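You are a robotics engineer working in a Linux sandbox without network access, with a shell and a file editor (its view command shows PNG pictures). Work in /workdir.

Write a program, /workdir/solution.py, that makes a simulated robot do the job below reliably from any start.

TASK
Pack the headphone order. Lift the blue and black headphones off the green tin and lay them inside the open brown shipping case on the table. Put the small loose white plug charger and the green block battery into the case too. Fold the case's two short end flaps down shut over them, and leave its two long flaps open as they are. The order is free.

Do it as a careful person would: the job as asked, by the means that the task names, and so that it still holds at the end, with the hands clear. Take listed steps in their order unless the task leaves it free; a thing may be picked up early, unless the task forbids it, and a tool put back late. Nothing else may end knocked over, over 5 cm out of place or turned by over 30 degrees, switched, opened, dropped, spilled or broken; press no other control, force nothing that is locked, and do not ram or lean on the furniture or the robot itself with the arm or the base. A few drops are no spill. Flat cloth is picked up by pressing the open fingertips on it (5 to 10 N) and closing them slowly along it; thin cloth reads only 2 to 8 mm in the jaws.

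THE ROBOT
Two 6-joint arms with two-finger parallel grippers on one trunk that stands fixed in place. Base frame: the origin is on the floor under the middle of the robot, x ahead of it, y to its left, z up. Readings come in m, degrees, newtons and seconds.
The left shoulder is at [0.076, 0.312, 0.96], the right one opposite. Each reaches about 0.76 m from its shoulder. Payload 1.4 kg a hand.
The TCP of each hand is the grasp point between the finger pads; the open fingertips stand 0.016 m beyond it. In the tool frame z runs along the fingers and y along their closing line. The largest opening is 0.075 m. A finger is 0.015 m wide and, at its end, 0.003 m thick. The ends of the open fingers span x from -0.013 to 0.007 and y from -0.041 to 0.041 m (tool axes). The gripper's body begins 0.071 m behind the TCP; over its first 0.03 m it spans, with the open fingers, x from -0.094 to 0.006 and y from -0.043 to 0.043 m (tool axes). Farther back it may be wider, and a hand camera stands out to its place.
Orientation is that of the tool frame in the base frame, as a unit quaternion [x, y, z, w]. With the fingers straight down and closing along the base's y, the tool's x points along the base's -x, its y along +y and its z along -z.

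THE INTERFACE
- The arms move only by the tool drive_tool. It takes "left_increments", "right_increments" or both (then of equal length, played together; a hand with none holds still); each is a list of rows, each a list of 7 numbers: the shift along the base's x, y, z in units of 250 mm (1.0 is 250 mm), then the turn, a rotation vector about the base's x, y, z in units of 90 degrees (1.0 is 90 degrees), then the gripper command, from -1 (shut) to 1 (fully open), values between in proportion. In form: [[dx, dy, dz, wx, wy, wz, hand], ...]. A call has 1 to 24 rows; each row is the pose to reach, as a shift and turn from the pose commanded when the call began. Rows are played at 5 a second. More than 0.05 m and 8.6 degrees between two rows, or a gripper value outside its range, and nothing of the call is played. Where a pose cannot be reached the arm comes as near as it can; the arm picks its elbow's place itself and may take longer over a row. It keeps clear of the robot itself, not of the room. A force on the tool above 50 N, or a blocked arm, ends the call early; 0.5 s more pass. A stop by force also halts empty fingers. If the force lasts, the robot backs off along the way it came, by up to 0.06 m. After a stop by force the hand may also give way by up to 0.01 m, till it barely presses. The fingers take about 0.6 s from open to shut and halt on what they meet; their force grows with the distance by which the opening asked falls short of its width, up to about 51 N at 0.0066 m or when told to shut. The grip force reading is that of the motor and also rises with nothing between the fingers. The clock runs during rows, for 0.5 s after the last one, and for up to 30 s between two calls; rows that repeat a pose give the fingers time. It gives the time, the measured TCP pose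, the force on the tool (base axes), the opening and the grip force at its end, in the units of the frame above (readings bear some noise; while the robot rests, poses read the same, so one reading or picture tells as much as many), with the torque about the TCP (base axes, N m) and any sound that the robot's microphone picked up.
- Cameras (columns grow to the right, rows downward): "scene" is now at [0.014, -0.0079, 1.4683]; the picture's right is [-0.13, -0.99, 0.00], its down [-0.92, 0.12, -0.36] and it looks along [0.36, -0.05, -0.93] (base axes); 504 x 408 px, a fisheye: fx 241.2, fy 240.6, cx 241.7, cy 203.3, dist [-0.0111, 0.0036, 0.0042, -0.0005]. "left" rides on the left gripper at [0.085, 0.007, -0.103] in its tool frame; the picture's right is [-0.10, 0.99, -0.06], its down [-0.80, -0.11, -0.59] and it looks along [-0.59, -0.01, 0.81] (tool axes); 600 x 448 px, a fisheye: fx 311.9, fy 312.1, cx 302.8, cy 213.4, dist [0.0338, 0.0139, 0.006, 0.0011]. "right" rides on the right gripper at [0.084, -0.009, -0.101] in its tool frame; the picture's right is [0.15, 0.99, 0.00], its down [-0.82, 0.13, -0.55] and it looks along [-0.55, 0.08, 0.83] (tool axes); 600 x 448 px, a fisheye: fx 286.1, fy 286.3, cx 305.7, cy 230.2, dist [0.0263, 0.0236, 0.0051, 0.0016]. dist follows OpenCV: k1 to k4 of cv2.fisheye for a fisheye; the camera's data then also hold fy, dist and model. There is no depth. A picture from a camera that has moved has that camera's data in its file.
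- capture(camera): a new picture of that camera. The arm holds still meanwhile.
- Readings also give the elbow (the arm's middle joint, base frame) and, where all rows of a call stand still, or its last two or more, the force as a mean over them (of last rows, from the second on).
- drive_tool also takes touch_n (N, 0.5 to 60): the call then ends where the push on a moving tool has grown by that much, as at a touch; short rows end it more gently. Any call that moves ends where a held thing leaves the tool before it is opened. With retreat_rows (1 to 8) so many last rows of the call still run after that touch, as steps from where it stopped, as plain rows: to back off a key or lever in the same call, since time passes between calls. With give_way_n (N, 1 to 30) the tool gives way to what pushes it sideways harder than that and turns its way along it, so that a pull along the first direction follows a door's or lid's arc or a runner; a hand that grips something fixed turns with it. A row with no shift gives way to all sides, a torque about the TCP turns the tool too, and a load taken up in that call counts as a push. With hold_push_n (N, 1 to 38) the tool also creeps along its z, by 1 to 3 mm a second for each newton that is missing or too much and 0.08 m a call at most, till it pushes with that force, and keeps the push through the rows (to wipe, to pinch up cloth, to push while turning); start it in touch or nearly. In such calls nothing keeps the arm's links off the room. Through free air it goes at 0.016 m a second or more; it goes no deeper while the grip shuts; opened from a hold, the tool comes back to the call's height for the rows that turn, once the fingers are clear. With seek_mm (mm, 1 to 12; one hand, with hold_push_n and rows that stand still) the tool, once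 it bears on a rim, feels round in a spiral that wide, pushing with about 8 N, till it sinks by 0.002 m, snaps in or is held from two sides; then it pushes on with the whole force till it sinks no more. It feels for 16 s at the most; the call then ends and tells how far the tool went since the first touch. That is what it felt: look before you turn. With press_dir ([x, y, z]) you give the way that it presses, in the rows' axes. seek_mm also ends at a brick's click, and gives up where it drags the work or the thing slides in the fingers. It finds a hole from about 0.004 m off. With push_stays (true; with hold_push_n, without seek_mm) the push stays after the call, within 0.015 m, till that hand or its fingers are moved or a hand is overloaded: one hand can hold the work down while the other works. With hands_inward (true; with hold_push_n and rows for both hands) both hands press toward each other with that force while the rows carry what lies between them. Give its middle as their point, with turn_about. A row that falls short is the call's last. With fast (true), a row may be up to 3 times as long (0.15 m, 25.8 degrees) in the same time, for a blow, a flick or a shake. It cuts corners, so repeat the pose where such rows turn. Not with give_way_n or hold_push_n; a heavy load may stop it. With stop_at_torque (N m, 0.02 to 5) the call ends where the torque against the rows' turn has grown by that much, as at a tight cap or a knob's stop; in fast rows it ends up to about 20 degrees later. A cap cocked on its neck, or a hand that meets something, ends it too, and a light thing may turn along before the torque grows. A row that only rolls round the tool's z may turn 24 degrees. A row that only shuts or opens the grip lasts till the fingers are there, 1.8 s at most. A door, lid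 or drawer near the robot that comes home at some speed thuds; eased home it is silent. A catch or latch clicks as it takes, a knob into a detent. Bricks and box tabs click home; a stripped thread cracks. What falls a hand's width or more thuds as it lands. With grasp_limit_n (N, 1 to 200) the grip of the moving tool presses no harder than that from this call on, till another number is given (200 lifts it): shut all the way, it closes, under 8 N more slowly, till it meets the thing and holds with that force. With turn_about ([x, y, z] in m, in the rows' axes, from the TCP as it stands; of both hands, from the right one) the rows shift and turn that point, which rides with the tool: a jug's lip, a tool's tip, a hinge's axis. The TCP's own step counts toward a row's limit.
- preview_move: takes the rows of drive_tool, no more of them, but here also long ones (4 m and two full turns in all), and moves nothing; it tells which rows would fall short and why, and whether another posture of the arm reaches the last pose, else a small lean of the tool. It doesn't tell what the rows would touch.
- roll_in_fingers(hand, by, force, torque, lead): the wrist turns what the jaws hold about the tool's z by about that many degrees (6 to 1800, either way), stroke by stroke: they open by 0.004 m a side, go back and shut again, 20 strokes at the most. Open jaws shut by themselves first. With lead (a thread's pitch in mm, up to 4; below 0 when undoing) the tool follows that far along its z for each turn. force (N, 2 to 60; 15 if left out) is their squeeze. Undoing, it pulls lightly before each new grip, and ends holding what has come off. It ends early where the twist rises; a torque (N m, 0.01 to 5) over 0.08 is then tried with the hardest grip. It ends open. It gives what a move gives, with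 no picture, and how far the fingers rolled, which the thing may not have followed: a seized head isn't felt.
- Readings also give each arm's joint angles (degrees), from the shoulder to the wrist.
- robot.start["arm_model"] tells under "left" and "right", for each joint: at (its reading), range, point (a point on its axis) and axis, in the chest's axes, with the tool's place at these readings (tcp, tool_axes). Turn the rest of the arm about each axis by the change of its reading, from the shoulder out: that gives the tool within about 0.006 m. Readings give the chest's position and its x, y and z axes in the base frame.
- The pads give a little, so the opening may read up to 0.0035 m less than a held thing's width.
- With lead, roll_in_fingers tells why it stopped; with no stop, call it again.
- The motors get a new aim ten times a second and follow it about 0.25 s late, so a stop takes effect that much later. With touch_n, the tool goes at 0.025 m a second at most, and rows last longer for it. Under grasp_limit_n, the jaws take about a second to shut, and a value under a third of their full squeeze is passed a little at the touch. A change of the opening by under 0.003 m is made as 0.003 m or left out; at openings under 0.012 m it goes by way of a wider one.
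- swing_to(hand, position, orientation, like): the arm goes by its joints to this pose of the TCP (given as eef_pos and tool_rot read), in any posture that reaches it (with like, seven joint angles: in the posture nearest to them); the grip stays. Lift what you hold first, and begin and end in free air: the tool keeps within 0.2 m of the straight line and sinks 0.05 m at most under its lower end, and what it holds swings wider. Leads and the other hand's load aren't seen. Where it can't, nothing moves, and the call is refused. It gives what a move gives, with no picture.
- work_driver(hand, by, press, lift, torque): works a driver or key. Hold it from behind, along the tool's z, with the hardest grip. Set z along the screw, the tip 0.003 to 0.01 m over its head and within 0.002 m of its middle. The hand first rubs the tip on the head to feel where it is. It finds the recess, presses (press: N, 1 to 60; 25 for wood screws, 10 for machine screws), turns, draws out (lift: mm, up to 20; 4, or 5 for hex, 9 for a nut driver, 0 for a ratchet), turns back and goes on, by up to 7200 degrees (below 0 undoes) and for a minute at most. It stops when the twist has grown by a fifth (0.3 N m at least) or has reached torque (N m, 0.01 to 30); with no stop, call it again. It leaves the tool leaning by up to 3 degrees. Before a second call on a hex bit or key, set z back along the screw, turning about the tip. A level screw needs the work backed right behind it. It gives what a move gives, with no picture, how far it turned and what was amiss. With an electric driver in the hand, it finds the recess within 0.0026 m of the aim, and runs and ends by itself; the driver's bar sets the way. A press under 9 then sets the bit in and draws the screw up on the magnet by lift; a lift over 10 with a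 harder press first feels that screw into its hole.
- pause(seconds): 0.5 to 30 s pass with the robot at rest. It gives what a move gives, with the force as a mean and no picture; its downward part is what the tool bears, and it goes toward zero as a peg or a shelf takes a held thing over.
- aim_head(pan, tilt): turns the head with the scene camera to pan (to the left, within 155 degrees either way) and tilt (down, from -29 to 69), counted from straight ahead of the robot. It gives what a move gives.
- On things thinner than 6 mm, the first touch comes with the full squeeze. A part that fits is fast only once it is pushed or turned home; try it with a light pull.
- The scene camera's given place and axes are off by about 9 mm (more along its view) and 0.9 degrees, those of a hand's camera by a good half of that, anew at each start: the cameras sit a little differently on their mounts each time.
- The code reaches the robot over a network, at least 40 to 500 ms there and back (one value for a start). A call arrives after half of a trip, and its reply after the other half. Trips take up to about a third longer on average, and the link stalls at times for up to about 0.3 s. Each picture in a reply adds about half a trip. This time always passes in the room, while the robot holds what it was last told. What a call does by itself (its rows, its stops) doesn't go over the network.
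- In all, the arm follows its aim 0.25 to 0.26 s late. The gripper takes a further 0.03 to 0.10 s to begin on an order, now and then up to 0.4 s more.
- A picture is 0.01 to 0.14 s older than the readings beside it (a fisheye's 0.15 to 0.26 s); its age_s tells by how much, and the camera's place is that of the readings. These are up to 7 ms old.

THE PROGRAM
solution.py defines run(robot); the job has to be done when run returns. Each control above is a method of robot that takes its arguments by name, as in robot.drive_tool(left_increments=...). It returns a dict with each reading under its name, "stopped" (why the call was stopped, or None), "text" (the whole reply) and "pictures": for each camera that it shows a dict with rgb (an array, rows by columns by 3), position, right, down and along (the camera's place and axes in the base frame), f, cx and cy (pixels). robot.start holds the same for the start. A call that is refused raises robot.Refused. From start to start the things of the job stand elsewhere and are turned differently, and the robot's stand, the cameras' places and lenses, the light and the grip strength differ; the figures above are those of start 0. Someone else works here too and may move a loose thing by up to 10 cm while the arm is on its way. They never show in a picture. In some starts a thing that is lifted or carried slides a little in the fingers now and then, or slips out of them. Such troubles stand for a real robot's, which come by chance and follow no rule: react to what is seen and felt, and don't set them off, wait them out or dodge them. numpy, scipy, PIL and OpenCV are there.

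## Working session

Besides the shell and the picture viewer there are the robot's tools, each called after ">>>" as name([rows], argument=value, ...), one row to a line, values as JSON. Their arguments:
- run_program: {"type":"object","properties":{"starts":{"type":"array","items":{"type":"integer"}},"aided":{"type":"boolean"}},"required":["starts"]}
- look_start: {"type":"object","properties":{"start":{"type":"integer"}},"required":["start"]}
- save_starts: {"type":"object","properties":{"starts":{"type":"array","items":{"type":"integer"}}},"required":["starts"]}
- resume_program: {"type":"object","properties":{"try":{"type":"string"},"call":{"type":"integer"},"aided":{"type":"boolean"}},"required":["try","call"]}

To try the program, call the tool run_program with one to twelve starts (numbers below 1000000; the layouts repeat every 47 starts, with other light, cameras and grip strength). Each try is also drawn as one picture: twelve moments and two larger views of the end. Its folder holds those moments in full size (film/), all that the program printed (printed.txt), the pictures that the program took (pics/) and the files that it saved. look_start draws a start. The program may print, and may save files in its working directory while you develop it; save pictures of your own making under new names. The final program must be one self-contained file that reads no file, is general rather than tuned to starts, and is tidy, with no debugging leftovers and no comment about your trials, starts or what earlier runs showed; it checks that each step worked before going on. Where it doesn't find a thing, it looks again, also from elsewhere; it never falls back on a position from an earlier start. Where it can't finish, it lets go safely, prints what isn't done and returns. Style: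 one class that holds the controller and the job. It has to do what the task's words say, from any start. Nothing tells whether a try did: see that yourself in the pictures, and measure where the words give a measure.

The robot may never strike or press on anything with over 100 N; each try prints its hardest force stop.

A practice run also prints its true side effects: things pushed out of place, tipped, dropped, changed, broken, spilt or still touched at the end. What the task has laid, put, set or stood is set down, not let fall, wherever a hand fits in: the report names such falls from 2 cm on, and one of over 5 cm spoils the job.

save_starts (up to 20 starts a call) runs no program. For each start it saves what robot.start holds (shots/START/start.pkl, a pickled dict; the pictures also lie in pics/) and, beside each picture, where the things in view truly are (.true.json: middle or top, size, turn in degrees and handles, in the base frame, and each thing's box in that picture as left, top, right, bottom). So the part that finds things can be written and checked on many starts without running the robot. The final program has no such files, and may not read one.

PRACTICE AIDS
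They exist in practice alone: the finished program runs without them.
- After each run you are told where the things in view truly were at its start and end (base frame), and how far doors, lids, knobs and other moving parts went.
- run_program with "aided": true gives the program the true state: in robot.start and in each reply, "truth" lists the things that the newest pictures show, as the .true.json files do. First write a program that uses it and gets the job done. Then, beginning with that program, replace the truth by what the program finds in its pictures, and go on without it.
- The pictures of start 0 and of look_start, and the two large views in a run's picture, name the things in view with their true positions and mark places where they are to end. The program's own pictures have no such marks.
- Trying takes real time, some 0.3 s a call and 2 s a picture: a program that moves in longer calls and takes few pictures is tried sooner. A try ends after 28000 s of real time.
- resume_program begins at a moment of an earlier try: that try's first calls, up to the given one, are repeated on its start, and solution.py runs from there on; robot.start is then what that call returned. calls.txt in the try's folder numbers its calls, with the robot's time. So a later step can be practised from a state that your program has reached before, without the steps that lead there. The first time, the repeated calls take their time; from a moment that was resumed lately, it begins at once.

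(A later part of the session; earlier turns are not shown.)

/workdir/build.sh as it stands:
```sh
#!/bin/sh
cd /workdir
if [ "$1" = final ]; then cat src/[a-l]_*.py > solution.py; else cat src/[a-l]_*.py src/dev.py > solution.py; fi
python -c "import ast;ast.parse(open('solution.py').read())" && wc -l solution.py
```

```bash
cd /workdir; cp src_bak_044/f_flap.py src/f_flap.py; ./build.sh final; awk 'length>120' solution.py; python -m pyflakes solution.py 2>&1 | head; cp solution.py final_v3.py; sed -n 1,330p solution.py
```

```text
2112 solution.py
python3.13: No module named pyflakes
"""Packs the headphones, the charger and the battery into the shipping case and folds its end flaps shut.

The head and hand cameras find the case, the table and the things, and are calibrated on the case's edges.
Grips, places and paths are planned with a model of the arms. Where the case is out of reach or in the way,
it is slid by an end flap and slid back afterwards. Each step is checked by the grip's width or by a picture.
"""
import re
from types import SimpleNamespace as Rec

import cv2
import numpy as np
from scipy import ndimage, optimize
from scipy.sparse import csgraph
from scipy.spatial.transform import Rotation

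UP = np.array([0.0, 0.0, 1.0])
HANDS = ("left", "right")

# ---------------------------------------------------------------- arm kinematics
# Joints: turret, shoulder, elbow, wrist pitch, wrist yaw, roll (radians).
TURRET = {"left": np.array([0.06, 0.3, 0.96]), "right": np.array([0.06, -0.3, 0.96])}
SHOULDER, UPPER_ARM, WRIST_LINK = 0.02, 0.264, 0.074
FOREARM, FOREARM_BEND = np.hypot(0.245, 0.06), np.arctan2(0.06, 0.245)
WRIST_TO_TCP = np.array([0.044, 0.0, 0.1663])
JOINT_LOW = np.radians([-140, -83, 29, -83, -83, -113])
JOINT_HIGH = np.radians([140, 113, 166, 83, 83, 113])
JOINT_RESERVE = np.radians(3)
FULL_OPENING = 0.075


def unit(v):
    v = np.asarray(v, float)
    return v / np.maximum(np.linalg.norm(v, axis=-1, keepdims=True), 1e-12)


def norm(v):
    return np.linalg.norm(v, axis=-1)


def turn(rotvec):
    return Rotation.from_rotvec(rotvec).as_matrix()


def rotvec(matrix):
    return Rotation.from_matrix(matrix).as_rotvec()


def heading(angle):
    angle = np.asarray(angle, float)
    return np.stack([np.cos(angle), np.sin(angle), 0 * angle], -1)


def yaw_matrix(angle):
    c, s = np.cos(angle), np.sin(angle)
    return np.array([[c, -s, 0], [s, c, 0], [0, 0, 1.0]])


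def forward(base, q):
    """TCP place, tool axes and (shoulder, elbow, wrist pitch, wrist centre, wrist yaw axis)."""
    q = np.asarray(q, float)
    out, side = heading(q[..., 0]), heading(q[..., 0] + np.pi / 2)

    def along(angle):
        return np.sin(angle)[..., None] * out + np.cos(angle)[..., None] * UP

    shoulder = base + SHOULDER * out
    elbow = shoulder + UPPER_ARM * along(q[..., 1])
    wrist = elbow + FOREARM * along(q[..., 1] + q[..., 2] - FOREARM_BEND)
    pitch = q[..., 1] + q[..., 2] + q[..., 3]
    centre = wrist + WRIST_LINK * along(pitch)
    axis = along(pitch + np.pi / 2)
    z = np.cos(q[..., 4:5]) * along(pitch) + np.sin(q[..., 4:5]) * side
    x = np.cos(q[..., 5:6]) * axis + np.sin(q[..., 5:6]) * np.cross(z, axis)
    R = np.stack([x, np.cross(z, x), z], -1)
    return centre + R @ WRIST_TO_TCP, R, (shoulder, elbow, wrist, centre, axis)


def apart(a, b):
    """The distance between the TCP's places in two postures."""
    return norm(np.subtract(*forward(0, [a, b])[0]))


def inverse(base, p, R):
    """Joints for TCP poses, and the room left to the nearest joint end (below 0: out of reach)."""
    w = p - R @ WRIST_TO_TCP - base
    q0 = np.arctan2(w[..., 1], w[..., 0])
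    out, side = heading(q0), heading(q0 + np.pi / 2)
    x, z = R[..., 0], R[..., 2]
    q4 = np.arcsin(np.clip((z * side).sum(-1), -1, 1))
    pitch = (np.arctan2((z * out).sum(-1), z[..., 2]) + 0.5) % (2 * np.pi) - 0.5
    r = np.hypot(w[..., 0], w[..., 1]) - SHOULDER - WRIST_LINK * np.sin(pitch)
    h = w[..., 2] - WRIST_LINK * np.cos(pitch)
    cosine = (r * r + h * h - UPPER_ARM ** 2 - FOREARM ** 2) / (2 * UPPER_ARM * FOREARM)
    bend = np.arccos(np.clip(cosine, -1, 1))
    q1 = np.arctan2(r, h) - np.arctan2(FOREARM * np.sin(bend), UPPER_ARM + FOREARM * np.cos(bend))
    q2 = bend + FOREARM_BEND
    axis = np.cos(pitch)[..., None] * out - np.sin(pitch)[..., None] * UP
    q5 = np.arctan2((x * np.cross(z, axis)).sum(-1), (x * axis).sum(-1))
    q = np.stack([q0, q1, q2, pitch - q1 - q2, q4, q5], -1)
    room = np.minimum(q - JOINT_LOW, JOINT_HIGH - q).min(-1) - np.maximum(cosine - 1, 0)
    return q, room


def reach_toward(base, p, R, toll=lambda q: 0):
    """Joints for a row of TCP places, with the tool turned as little as their reach and a toll ask for."""
    turns = np.stack(np.meshgrid(*[np.linspace(-0.24, 0.24, 9)] * 3), -1).reshape(-1, 3)
    q, room = inverse(base, p[:, None], turn(turns) @ R[:, None])
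    best = np.argmin(norm(turns) - 20 * np.minimum(room, 0) + toll(q), 1)
    return q[np.arange(len(p)), best].clip(JOINT_LOW, JOINT_HIGH)


# ---------------------------------------------------------------- shapes and clearances
# The arm is a set of balls (x, y, z, radius); obstacles are boxes (middle, axes, half sizes).
FINGER_BALLS = np.array([
    [-0.002, 0.001, 0.011, 0.005], [-0.004, 0.001, 0.000, 0.008], [-0.001, 0.003, -0.016, 0.008],
    [-0.018, 0.002, -0.017, 0.008], [-0.004, 0.007, -0.034, 0.011], [-0.022, 0.008, -0.034, 0.011],
    [-0.040, 0.005, -0.039, 0.011], [-0.008, 0.017, -0.060, 0.016], [-0.030, 0.018, -0.060, 0.016],
    [-0.057, 0.010, -0.060, 0.015], [-0.081, 0.005, -0.062, 0.013]])
BODY_BALLS = np.array(
    [[x, y, -0.080, 0.016] for x in (-0.080, -0.056, -0.032, -0.008) for y in (-0.028, 0.028)]
    + [[-0.044, 0, z, 0.032] for z in (-0.100, -0.135, -0.170)]
    + [[x, 0, -0.120, 0.012] for x in (0.0, 0.02, 0.04, 0.06)] + [[0.086, 0, -0.111, 0.026]])
FINGERS = 2 * len(FINGER_BALLS)
FINGERTIP = np.array([-0.002, 0.0, 0.016])
CARD = 0.002


def hand_balls(opening):
    finger = FINGER_BALLS + [0, opening / 2, 0, 0]
    return np.vstack([finger, finger * [1, -1, 1, 1], BODY_BALLS])


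def arm_balls(base, q, opening, load=None):
    """Middles and radii of the balls of the fingers, hand, arm and load, in this order."""
    p, R, (shoulder, elbow, wrist, centre, axis) = forward(base, q)
    links = [(centre - 0.068 * axis, 0.040), ((centre + wrist) / 2, 0.036), (wrist, 0.042)]
    links += [(wrist + t * (elbow - wrist), 0.042) for t in (0.2, 0.4, 0.6, 0.8, 1.0)]
    links.append((elbow + 0.25 * (shoulder - elbow), 0.040))
    balls = hand_balls(opening)
    middles = [p[..., None, :] + balls[:, :3] @ np.swapaxes(R, -1, -2), np.stack([c for c, _ in links], -2)]
    radii = [balls[:, 3], [r for _, r in links]]
    if load is not None:
        middles.append(p[..., None, :] + load[:, :3] @ np.swapaxes(R, -1, -2))
        radii.append(load[:, 3])
    return np.concatenate(middles, -2), np.concatenate(radii)


def box_distance(points, boxes):
    """Signed distance from points to the nearest of the boxes."""
    flat = np.ascontiguousarray(points.reshape(-1, 3).T, np.float32)
    best = np.full(flat.shape[1], 9.0, np.float32)
    for middle, axes, half in boxes:
        d = np.abs(axes.T.astype(np.float32) @ flat - (middle @ axes).astype(np.float32)[:, None])
        d -= np.asarray(half, np.float32)[:, None]
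        inside = np.minimum(d.max(0), 0)
        np.maximum(d, 0, out=d)
        np.minimum(best, np.sqrt(np.einsum("ij,ij->j", d, d)) + inside, out=best)
    return best.reshape(points.shape[:-1])


def clearance(base, q, opening, boxes, load=None):
    middles, radii = arm_balls(base, q, opening, load)
    return (box_distance(middles, boxes) - radii).min(-1)


def hidden(eye, points, boxes, slack=0.0):
    """Whether a box lies between the eye and each point, more than slack before the point."""
    ray = points - eye
    end = 1 - slack / norm(ray)
    blocked = np.zeros(ray.shape[:-1], bool)
    for middle, axes, half in boxes:
        origin, direction = (eye - middle) @ axes, ray @ axes + 1e-12
        mid, span = -origin / direction, np.asarray(half) / np.abs(direction)
        near, far = (mid - span).max(-1), (mid + span).min(-1)
        blocked |= (near < far) & (far > 0) & (near < end)
    return blocked


def make_case(v):
    """The case from (x, y, table height, yaw, length, width, height, flap length, four flap angles).

    Flaps 0 and 2 are the short ones. A flap's angle is 0 upright and -90 degrees when shut.
    """
    v = np.array(v, float)
    case = Rec(v=v, foot=v[:3], table=v[2], yaw=v[3], size=v[4:7], rim=v[2] + v[6],
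               axes=yaw_matrix(v[3]), flaps=[])
    for i in range(4):
        out, side = heading(v[3] + i * np.pi / 2), heading(v[3] + (i + 1) * np.pi / 2)
        wall, corner = v[:3] + out * v[4 + i % 2] / 2, v[5 - i % 2] / 2
        case.flaps.append(Rec(
            out=out, side=side, wall=wall, corner=corner, length=v[7], angle=v[8 + i],
            half=0.985 * corner - (0 if i % 2 else 2 * CARD),
            hinge=wall + UP * v[6] + CARD * (2 * UP if i % 2 else 0.3 * out),
            up=np.sin(v[8 + i]) * out + np.cos(v[8 + i]) * UP))
    return case


def flap_box(flap):
    axes = np.column_stack([flap.side, flap.up, np.cross(flap.side, flap.up)])
    return flap.hinge + flap.up * flap.length / 2, axes, (flap.half, flap.length / 2, CARD)


def wall_boxes(case):
    height = case.size[2] / 2
    return [(f.wall + UP * height, np.column_stack([f.out, f.side, UP]), (CARD, f.corner, height))
            for f in case.flaps]


def case_boxes(case, without=None):
    return wall_boxes(case) + [flap_box(f) for i, f in enumerate(case.flaps) if i != without]


def table_box(height):
    return np.array([0.0, 0.0, height - 0.5]), np.eye(3), (3.0, 3.0, 0.5)


TRUNK = [(np.array([0.02, 0.0, 0.86]), np.eye(3), (0.14, 0.42, 0.045)),
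         (np.array([-0.05, 0.0, 1.3]), np.eye(3), (0.13, 0.08, 0.4))]
TRUNK += [(TURRET[hand] - 0.02 * UP, np.eye(3), (0.06, 0.05, 0.06)) for hand in HANDS]


# ---------------------------------------------------------------- paths in joint space
JOINT_LEVER = np.array([0.5, 0.5, 0.4, 0.25, 0.2, 0.13])


def joint_steps(a, b, step):
    count = int(norm((b - a) * JOINT_LEVER) / step) + 2
    return a + np.linspace(0, 1, count)[:, None] * (b - a)


def plan_path(base, start, goal, opening, boxes, load, margin):
    """Corners of a clear path between two postures (a lazily checked road map), or None."""
    ends = np.array([start, goal])
    at_ends = clearance(base, ends, opening, boxes, load)

    def clear(q):
        away = norm((q[:, None] - ends) * JOINT_LEVER)
        wanted = np.minimum((at_ends - 0.004 + 0.12 * away).min(1), margin)
        return clearance(base, q, opening, boxes, load) > wanted

    if clear(joint_steps(start, goal, 0.01)).all():
        return ends
    rng = np.random.default_rng(0)
    for count, spread in ((120, 0.07), (300, 0.14)):
        t = np.clip(rng.uniform(-0.3, 1.3, (count, 1)), 0, 1)
        nodes = start + t * (goal - start) + rng.normal(0, spread, (count, 6)) / np.maximum(JOINT_LEVER, 0.3)
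        nodes[:, 1] -= rng.uniform(0, 6 * spread, count)
        nodes = np.clip(nodes, JOINT_LOW + 0.05, JOINT_HIGH - 0.05)
        nodes = np.vstack([ends, nodes[clear(nodes)]])
        length = norm((nodes[:, None] - nodes) * JOINT_LEVER) ** 1.3 + 0.02
        checked = set()
        for _ in range(500):
            total, before = csgraph.dijkstra(length, indices=0, return_predecessors=True)
            if not np.isfinite(total[1]):
                break
            way = [1]
            while way[-1] != 0:
                way.append(before[way[-1]])
            for a, b in zip(way, way[1:]):
                if (a, b) not in checked and not clear(joint_steps(nodes[a], nodes[b], 0.01)).all():
                    length[a, b] = length[b, a] = 0
                    break
                checked.add((a, b))
            else:
                return nodes[way[::-1]]
    return None


def improve_path(way, toll, count=9):
    """Corners of a path with the same ends, closer together at its start, along which less toll adds up."""
    along = np.r_[0, np.cumsum(norm(np.diff(way, axis=0) * JOINT_LEVER))]
    way = np.column_stack([np.interp(along[-1] * np.linspace(0, 1, count) ** 1.5, along, joint) for joint in way.T])
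    rng, parts = np.random.default_rng(0), np.linspace(1 / 12, 11 / 12, 6)[:, None, None, None]
    for spread in np.geomspace(0.03, 0.008, 12):
        for k in range(count - 2, 0, -1):
            noise = rng.normal(0, spread, (80, 6)) * np.linspace(0, 1, 80)[:, None] / JOINT_LEVER
            corners = np.clip(way[k] + noise, JOINT_LOW, JOINT_HIGH)
            legs = way[[k - 1, k + 1], None] - corners
            way[k] = corners[(toll(corners + parts * legs) * norm(legs * JOINT_LEVER) ** 1.1).sum((0, 1)).argmin()]
    return way


# ---------------------------------------------------------------- cameras
def to_pixels(lens, c):
    """Fisheye pixels of points given in a camera's own axes."""
    r = np.maximum(np.hypot(c[..., 0], c[..., 1]), 1e-9)
    t = np.minimum(np.arctan2(r, c[..., 2]), 1.6)
    s, k = t * t, lens.dist
    scale = t * (1 + s * (k[0] + s * (k[1] + s * (k[2] + s * k[3])))) / r
    return c[..., :2] * scale[..., None] * lens.f + lens.centre


def project(view, points):
    return to_pixels(view.lens, (points - view.p) @ view.R)


def rays(view, pixels):
    m = (np.asarray(pixels, float) - view.lens.centre) / view.lens.f
    d = np.maximum(norm(m), 1e-9)
    t, k = d, view.lens.dist
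    for _ in range(8):
        s = t * t
        t = d / (1 + s * (k[0] + s * (k[1] + s * (k[2] + s * k[3]))))
    return np.concatenate([m * (np.sin(t) / d)[..., None], np.cos(t)[..., None]], -1) @ view.R.T


def on_level(view, pixels, height):
    ray = rays(view, pixels)
    return view.p + ray * ((height - view.p[2]) / np.minimum(ray[..., 2], -1e-3))[..., None]


def read_picture(picture):
    lens = Rec(f=np.array([picture["f"], picture.get("fy", picture["f"])]),
               centre=np.array([picture["cx"], picture["cy"]]), dist=np.array(picture["dist"]),
               size=np.array(picture["rgb"].shape[1::-1]))
    R = Rotation.from_matrix(np.column_stack([picture["right"], picture["down"], picture["along"]]))
    return Rec(lens=lens, rgb=np.asarray(picture["rgb"]), p=np.array(picture["position"], float), R=R.as_matrix())


# ---------------------------------------------------------------- pictures
FINGER_HULL = np.array([[0.004, 0, 0.016], [0.004, 0.004, 0.016], [0.004, 0.031, -0.048],
                        [0.004, 0.031, -0.062], [0.004, 0, -0.062], [-0.09, 0, -0.055], [-0.09, 0.02, -0.07]])
CORNERS = np.array([[x, y, z] for x in (-1, 1) for y in (-1, 1) for z in (-1, 1)], float)


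def ramp(x, low, high):
    return np.clip((x - low) / (high - low), 0, 1)


def sample(image, pixels):
```

>>> run_program(starts=[212,213,214,215,216,217])

```text
start 212: the program ran to its end; ended at 487 s after 214 calls; force stops 0; side effects: none; picture: runs/045_start212/film.png
truly, at the start (base frame, m): headphones middle [0.597, 0.22, 0.791], turned -90.0 degrees; case top [0.457, -0.085, 0.712], turned 85.0 degrees; plug charger middle [0.445, -0.38, 0.717], turned -134.0 degrees; empty shipping case middle [0.457, -0.085, 0.758], turned 85.0 degrees; block battery middle [0.39, -0.288, 0.729], turned -9.0 degrees; empty shipping case right flap middle [0.473, 0.101, 0.847], turned to 50.7 degrees (shut -90.0, open 60.0); empty shipping case left flap middle [0.442, -0.269, 0.848], turned to 48.9 degrees (shut -90.0, open 60.0); empty shipping case back flap middle [0.304, -0.072, 0.855], turned to 45.0 degrees (shut -90.0, open 60.0); empty shipping case front flap middle [0.611, -0.097, 0.855], turned to 45.2 degrees (shut -90.0, open 60.0); biscuit tin lid middle [0.597, 0.22, 0.751], turned -90.0 degrees; biscuit tin middle [0.597, 0.22, 0.73], turned -90.0 degrees
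truly, at the end (base frame, m): headphones middle [0.472, -0.121, 0.746], turned -136.0 degrees; case top [0.458, -0.084, 0.712], turned 85.0 degrees; plug charger middle [0.468, -0.094, 0.722], turned 122.0 degrees; empty shipping case middle [0.458, -0.084, 0.758], turned 85.0 degrees; block battery middle [0.427, -0.082, 0.734], turned -66.0 degrees; empty shipping case right flap middle [0.465, 0.0, 0.811], turned to -90.0 degrees (shut -90.0, open 60.0); empty shipping case left flap middle [0.45, -0.169, 0.811], turned to -90.0 degrees (shut -90.0, open 60.0)
truly, parts that move: empty shipping case right flap turns from -90 (shut) to 60 (open) degrees: 50.7 at the start, -90 to 51 on the way, -90 at the end; empty shipping case left flap turns from -90 (shut) to 60 (open) degrees: 48.9 at the start, -90 to 49 on the way, -90 at the end; empty shipping case back flap turns from -90 (shut) to 60 (open) degrees: 45 at the start, 45 to 45.6 on the way, 45.6 at the end; empty shipping case front flap turns from -90 (shut) to 60 (open) degrees: 45.2 at the start, 45.2 to 46.1 on the way, 46.1 at the end; music player plus button slides from 0 (shut) to 1 (open) mm: -0 at the start, -0 to -0 on the way, -0 at the end; music player minus button slides from 0 (shut) to 1 (open) mm: -0 at the start, -0 to -0 on the way, -0 at the end; music player play button slides from 0 (shut) to 1 (open) mm: -0 at the start, -0 to -0 on the way, -0 at the end
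The order is packed and the end flaps are shut.

start 213: the program ran to its end; ended at 621 s after 258 calls; force stops 0; side effects: none; picture: runs/045_start213/film.png
truly, at the start (base frame, m): headphones middle [0.456, 0.294, 0.784], turned -104.0 degrees; case top [0.453, -0.062, 0.711], turned -64.0 degrees; plug charger middle [0.471, -0.28, 0.717], turned 172.0 degrees; empty shipping case middle [0.453, -0.062, 0.754], turned -64.0 degrees; block battery middle [0.352, -0.273, 0.728], turned 165.0 degrees; empty shipping case right flap middle [0.522, -0.202, 0.848], turned to 30.0 degrees (shut -90.0, open 60.0); empty shipping case left flap middle [0.388, 0.072, 0.851], turned to 20.7 degrees (shut -90.0, open 60.0); empty shipping case front flap middle [0.327, -0.124, 0.843], turned to 45.1 degrees (shut -90.0, open 60.0); empty shipping case back flap middle [0.58, 0.001, 0.843], turned to 45.1 degrees (shut -90.0, open 60.0); biscuit tin lid middle [0.455, 0.294, 0.747], turned -104.0 degrees; biscuit tin middle [0.455, 0.294, 0.728], turned -104.0 degrees
truly, at the end (base frame, m): headphones middle [0.487, -0.083, 0.743], turned -55.0 degrees; case top [0.46, -0.053, 0.711], turned -63.0 degrees; plug charger middle [0.483, -0.082, 0.722], turned -49.0 degrees; empty shipping case middle [0.46, -0.053, 0.754], turned -63.0 degrees; block battery middle [0.449, 0.019, 0.719], turned -166.0 degrees; empty shipping case right flap middle [0.495, -0.122, 0.802], turned to -90.0 degrees (shut -90.0, open 60.0); empty shipping case left flap middle [0.425, 0.017, 0.802], turned to -90.0 degrees (shut -90.0, open 60.0)
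truly, parts that move: empty shipping case right flap turns from -90 (shut) to 60 (open) degrees: 30 at the start, -90 to 30.1 on the way, -90 at the end; empty shipping case left flap turns from -90 (shut) to 60 (open) degrees: 20.7 at the start, -90 to 20.8 on the way, -90 at the end; empty shipping case front flap turns from -90 (shut) to 60 (open) degrees: 45.1 at the start, 45.1 to 45.7 on the way, 45.7 at the end; empty shipping case back flap turns from -90 (shut) to 60 (open) degrees: 45.1 at the start, 45.1 to 45.7 on the way, 45.7 at the end; spray bottle trigger turns from 0 (shut) to 20 (open) degrees: -0 at the start, -0 to -0 on the way, -0 at the end; sound meter hold button slides from 0 (shut) to 1 (open) mm: -0 at the start, -0 to -0 on the way, -0 at the end; sound meter power button slides from 0 (shut) to 1 (open) mm: -0 at the start, -0 to -0 on the way, -0 at the end; silver speaker power switch slides from 0 (shut) to 4 (open) mm: 0 at the start, 0 to 0 on the way, 0 at the end
Setback: stopped in row 10 (right hand): the held thing left the tool; the commanded pose is now the measured one.
The order is packed and the end flaps are shut.

start 214: the program ran to its end; ended at 464 s after 243 calls; force stops 0; side effects: none; picture: runs/045_start214/film.png
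truly, at the start (base frame, m): headphones middle [0.596, 0.308, 0.81], turned -72.0 degrees; case top [0.574, -0.039, 0.731], turned 172.0 degrees; plug charger middle [0.533, -0.257, 0.738], turned 64.0 degrees; empty shipping case middle [0.574, -0.039, 0.778], turned 172.0 degrees; block battery middle [0.394, -0.154, 0.749], turned -53.0 degrees; empty shipping case right flap middle [0.413, -0.017, 0.882], turned to 23.1 degrees (shut -90.0, open 60.0); empty shipping case left flap middle [0.723, -0.06, 0.886], turned to 9.5 degrees (shut -90.0, open 60.0); empty shipping case back flap middle [0.553, -0.19, 0.874], turned to 45.1 degrees (shut -90.0, open 60.0); biscuit tin lid middle [0.595, 0.308, 0.77], turned -72.0 degrees; biscuit tin middle [0.595, 0.308, 0.75], turned -72.0 degrees; empty shipping case front flap middle [0.596, 0.112, 0.874], turned to 45.1 degrees (shut -90.0, open 60.0); music player play button middle [0.646, 0.584, 0.74], slid to -0.0 (shut 0.0, open 0.001); black speaker middle [0.765, 0.412, 0.751], turned -76.0 degrees; music player middle [0.647, 0.597, 0.733], turned -1.0 degrees
truly, at the end (base frame, m): headphones middle [0.586, -0.037, 0.765], turned -33.0 degrees; case top [0.572, -0.038, 0.731], turned 172.0 degrees; plug charger middle [0.557, -0.103, 0.743], turned -70.0 degrees; empty shipping case middle [0.572, -0.038, 0.778], turned 172.0 degrees; block battery middle [0.575, -0.01, 0.755], turned -40.0 degrees; empty shipping case right flap middle [0.488, -0.026, 0.83], turned to -90.0 degrees (shut -90.0, open 60.0); empty shipping case left flap middle [0.655, -0.05, 0.83], turned to -90.0 degrees (shut -90.0, open 60.0)
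truly, parts that move: empty shipping case right flap turns from -90 (shut) to 60 (open) degrees: 23.1 at the start, -90 to 24.6 on the way, -90 at the end; empty shipping case left flap turns from -90 (shut) to 60 (open) degrees: 9.5 at the start, -90 to 9.6 on the way, -90 at the end; empty shipping case back flap turns from -90 (shut) to 60 (open) degrees: 45.1 at the start, 45.1 to 45.9 on the way, 45.9 at the end; empty shipping case front flap turns from -90 (shut) to 60 (open) degrees: 45.1 at the start, 45.1 to 45.9 on the way, 45.9 at the end; music player play button slides from 0 (shut) to 1 (open) mm: -0 at the start, -0 to -0 on the way, -0 at the end
The order is packed and the end flaps are shut.

start 215: the program ran to its end; ended at 368 s after 186 calls; force stops 0; side effects: none; picture: runs/045_start215/film.png
truly, at the start (base frame, m): headphones middle [0.488, 0.354, 0.804], turned -83.0 degrees; case top [0.397, 0.014, 0.723], turned -94.0 degrees; plug charger middle [0.527, -0.289, 0.729], turned 163.0 degrees; empty shipping case middle [0.397, 0.014, 0.771], turned -94.0 degrees; block battery middle [0.431, -0.262, 0.741], turned -79.0 degrees; empty shipping case right flap middle [0.384, -0.166, 0.869], turned to 39.7 degrees (shut -90.0, open 60.0); empty shipping case left flap middle [0.41, 0.189, 0.873], turned to 32.9 degrees (shut -90.0, open 60.0); biscuit tin lid middle [0.487, 0.353, 0.763], turned -83.0 degrees; music player middle [0.531, 0.612, 0.725], turned 4.0 degrees; biscuit tin middle [0.487, 0.353, 0.742], turned -83.0 degrees; pine board middle [0.322, 0.796, 0.727], turned -86.0 degrees; audio lead speaker plug middle [0.652, 0.472, 0.753], turned -161.0 degrees; empty shipping case back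 flap middle [0.553, 0.003, 0.869], turned to 45.0 degrees (shut -90.0, open 60.0); black speaker middle [0.663, 0.44, 0.742], turned -71.0 degrees; empty shipping case front flap middle [0.241, 0.025, 0.869], turned to 45.2 degrees (shut -90.0, open 60.0); audio lead middle [0.585, 0.752, 0.723]
truly, at the end (base frame, m): headphones middle [0.391, 0.008, 0.758], turned 132.0 degrees; case top [0.397, 0.014, 0.723], turned -94.0 degrees; plug charger middle [0.385, 0.0, 0.735], turned -130.0 degrees; empty shipping case middle [0.397, 0.014, 0.771], turned -94.0 degrees; block battery middle [0.433, 0.055, 0.746], turned -23.0 degrees; empty shipping case right flap middle [0.391, -0.072, 0.824], turned to -90.0 degrees (shut -90.0, open 60.0); empty shipping case left flap middle [0.404, 0.1, 0.824], turned to -90.0 degrees (shut -90.0, open 60.0)
truly, parts that move: empty shipping case right flap turns from -90 (shut) to 60 (open) degrees: 39.7 at the start, -90 to 39.9 on the way, -90 at the end; empty shipping case left flap turns from -90 (shut) to 60 (open) degrees: 32.9 at the start, -90 to 33 on the way, -90 at the end; empty shipping case back flap turns from -90 (shut) to 60 (open) degrees: 45 at the start, 45 to 45.4 on the way, 45.4 at the end; empty shipping case front flap turns from -90 (shut) to 60 (open) degrees: 45.2 at the start, 45.2 to 45.7 on the way, 45.7 at the end; music player plus button slides from 0 (shut) to 1 (open) mm: -0 at the start, -0 to -0 on the way, -0 at the end; music player play button slides from 0 (shut) to 1 (open) mm: -0 at the start, -0 to -0 on the way, -0 at the end; spray bottle trigger turns from 0 (shut) to 20 (open) degrees: -0 at the start, -0 to -0 on the way, -0 at the end; music player minus button slides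 from 0 (shut) to 1 (open) mm: -0 at the start, -0 to -0 on the way, -0 at the end
The order is packed and the end flaps are shut.

start 216: the program ran to its end; ended at 387 s after 190 calls; force stops 0; side effects: none; picture: runs/045_start216/film.png
truly, at the start (base frame, m): headphones middle [0.495, 0.373, 0.826], turned -92.0 degrees; case top [0.511, 0.059, 0.747], turned 131.0 degrees; plug charger middle [0.455, -0.237, 0.752], turned 89.0 degrees; empty shipping case middle [0.511, 0.059, 0.794], turned 131.0 degrees; block battery middle [0.407, -0.252, 0.765], turned 14.0 degrees; empty shipping case right flap middle [0.395, 0.193, 0.891], turned to 38.7 degrees (shut -90.0, open 60.0); empty shipping case left flap middle [0.613, -0.06, 0.901], turned to 15.0 degrees (shut -90.0, open 60.0); biscuit tin lid middle [0.494, 0.373, 0.786], turned -92.0 degrees; biscuit tin middle [0.494, 0.373, 0.766], turned -92.0 degrees; empty shipping case front flap middle [0.627, 0.159, 0.891], turned to 45.1 degrees (shut -90.0, open 60.0); empty shipping case back flap middle [0.394, -0.041, 0.891], turned to 45.0 degrees (shut -90.0, open 60.0); black speaker middle [0.656, 0.498, 0.767], turned -68.0 degrees; audio lead speaker plug middle [0.644, 0.53, 0.778], turned -159.0 degrees; music player minus button middle [0.505, 0.634, 0.756], slid to -0.0 (shut 0.0, open 0.001); music player plus button middle [0.531, 0.637, 0.756], slid to -0.0 (shut 0.0, open 0.001); music player play button middle [0.516, 0.654, 0.756], slid to -0.0 (shut 0.0, open 0.001)
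truly, at the end (base frame, m): headphones middle [0.493, 0.078, 0.781], turned 132.0 degrees; case top [0.511, 0.061, 0.747], turned 131.0 degrees; plug charger middle [0.552, 0.118, 0.758], turned -169.0 degrees; empty shipping case middle [0.512, 0.061, 0.794], turned 131.0 degrees; block battery middle [0.494, 0.044, 0.771], turned -54.0 degrees; empty shipping case right flap middle [0.456, 0.125, 0.846], turned to -90.0 degrees (shut -90.0, open 60.0); empty shipping case left flap middle [0.567, -0.004, 0.846], turned to -90.0 degrees (shut -90.0, open 60.0)
truly, parts that move: empty shipping case right flap turns from -90 (shut) to 60 (open) degrees: 38.7 at the start, -90 to 38.9 on the way, -90 at the end; empty shipping case left flap turns from -90 (shut) to 60 (open) degrees: 15 at the start, -90 to 15 on the way, -90 at the end; empty shipping case front flap turns from -90 (shut) to 60 (open) degrees: 45.1 at the start, 45.1 to 45.6 on the way, 45.6 at the end; empty shipping case back flap turns from -90 (shut) to 60 (open) degrees: 45 at the start, 45 to 45.2 on the way, 45.2 at the end; music player minus button slides from 0 (shut) to 1 (open) mm: -0 at the start, -0 to -0 on the way, -0 at the end; music player plus button slides from 0 (shut) to 1 (open) mm: -0 at the start, -0 to -0 on the way, -0 at the end; music player play button slides from 0 (shut) to 1 (open) mm: -0 at the start, -0 to -0 on the way, -0 at the end; black speaker card slot slides from 0 (shut) to 0 (open) mm: 0 at the start, 0 to 0 on the way, 0 at the end
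The order is packed and the end flaps are shut.

start 217: the program ran to its end; ended at 406 s after 193 calls; force stops 0; side effects: none; picture: runs/045_start217/film.png
truly, at the start (base frame, m): headphones middle [0.488, 0.304, 0.813], turned -106.0 degrees; case top [0.5, -0.076, 0.737], turned 104.0 degrees; plug charger middle [0.409, -0.302, 0.744], turned -6.0 degrees; empty shipping case middle [0.5, -0.076, 0.782], turned 104.0 degrees; block battery middle [0.287, -0.298, 0.755], turned -122.0 degrees; empty shipping case right flap middle [0.463, 0.072, 0.885], turned to 17.4 degrees (shut -90.0, open 60.0); empty shipping case left flap middle [0.542, -0.24, 0.876], turned to 37.9 degrees (shut -90.0, open 60.0); empty shipping case back flap middle [0.357, -0.112, 0.875], turned to 45.1 degrees (shut -90.0, open 60.0); biscuit tin lid middle [0.487, 0.304, 0.775], turned -106.0 degrees; music player play button middle [0.562, 0.564, 0.747], slid to -0.0 (shut 0.0, open 0.001); music player middle [0.562, 0.576, 0.739], turned 0.0 degrees; biscuit tin middle [0.487, 0.304, 0.755], turned -106.0 degrees; pine board middle [0.363, 0.778, 0.742], turned -90.0 degrees; audio lead speaker plug middle [0.675, 0.427, 0.768], turned -165.0 degrees; black speaker middle [0.684, 0.394, 0.757], turned -75.0 degrees; empty shipping case front flap middle [0.643, -0.04, 0.875], turned to 45.1 degrees (shut -90.0, open 60.0)
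truly, at the end (base frame, m): headphones middle [0.5, -0.095, 0.77], turned 118.0 degrees; case top [0.5, -0.076, 0.737], turned 104.0 degrees; plug charger middle [0.562, -0.057, 0.749], turned 56.0 degrees; empty shipping case middle [0.5, -0.076, 0.782], turned 104.0 degrees; block battery middle [0.484, -0.115, 0.761], turned -23.0 degrees; empty shipping case right flap middle [0.48, 0.003, 0.833], turned to -90.0 degrees (shut -90.0, open 60.0); empty shipping case left flap middle [0.52, -0.155, 0.833], turned to -90.0 degrees (shut -90.0, open 60.0)
truly, parts that move: empty shipping case right flap turns from -90 (shut) to 60 (open) degrees: 17.4 at the start, -90 to 17.5 on the way, -90 at the end; empty shipping case left flap turns from -90 (shut) to 60 (open) degrees: 37.9 at the start, -90 to 37.9 on the way, -90 at the end; empty shipping case back flap turns from -90 (shut) to 60 (open) degrees: 45.1 at the start, 45.1 to 45.6 on the way, 45.6 at the end; music player play button slides from 0 (shut) to 1 (open) mm: -0 at the start, -0 to -0 on the way, -0 at the end; empty shipping case front flap turns from -90 (shut) to 60 (open) degrees: 45.1 at the start, 45.1 to 45.6 on the way, 45.6 at the end; music player minus button slides from 0 (shut) to 1 (open) mm: -0 at the start, -0 to -0 on the way, -0 at the end; music player plus button slides from 0 (shut) to 1 (open) mm: -0 at the start, -0 to -0 on the way, -0 at the end
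The order is packed and the end flaps are shut.
```

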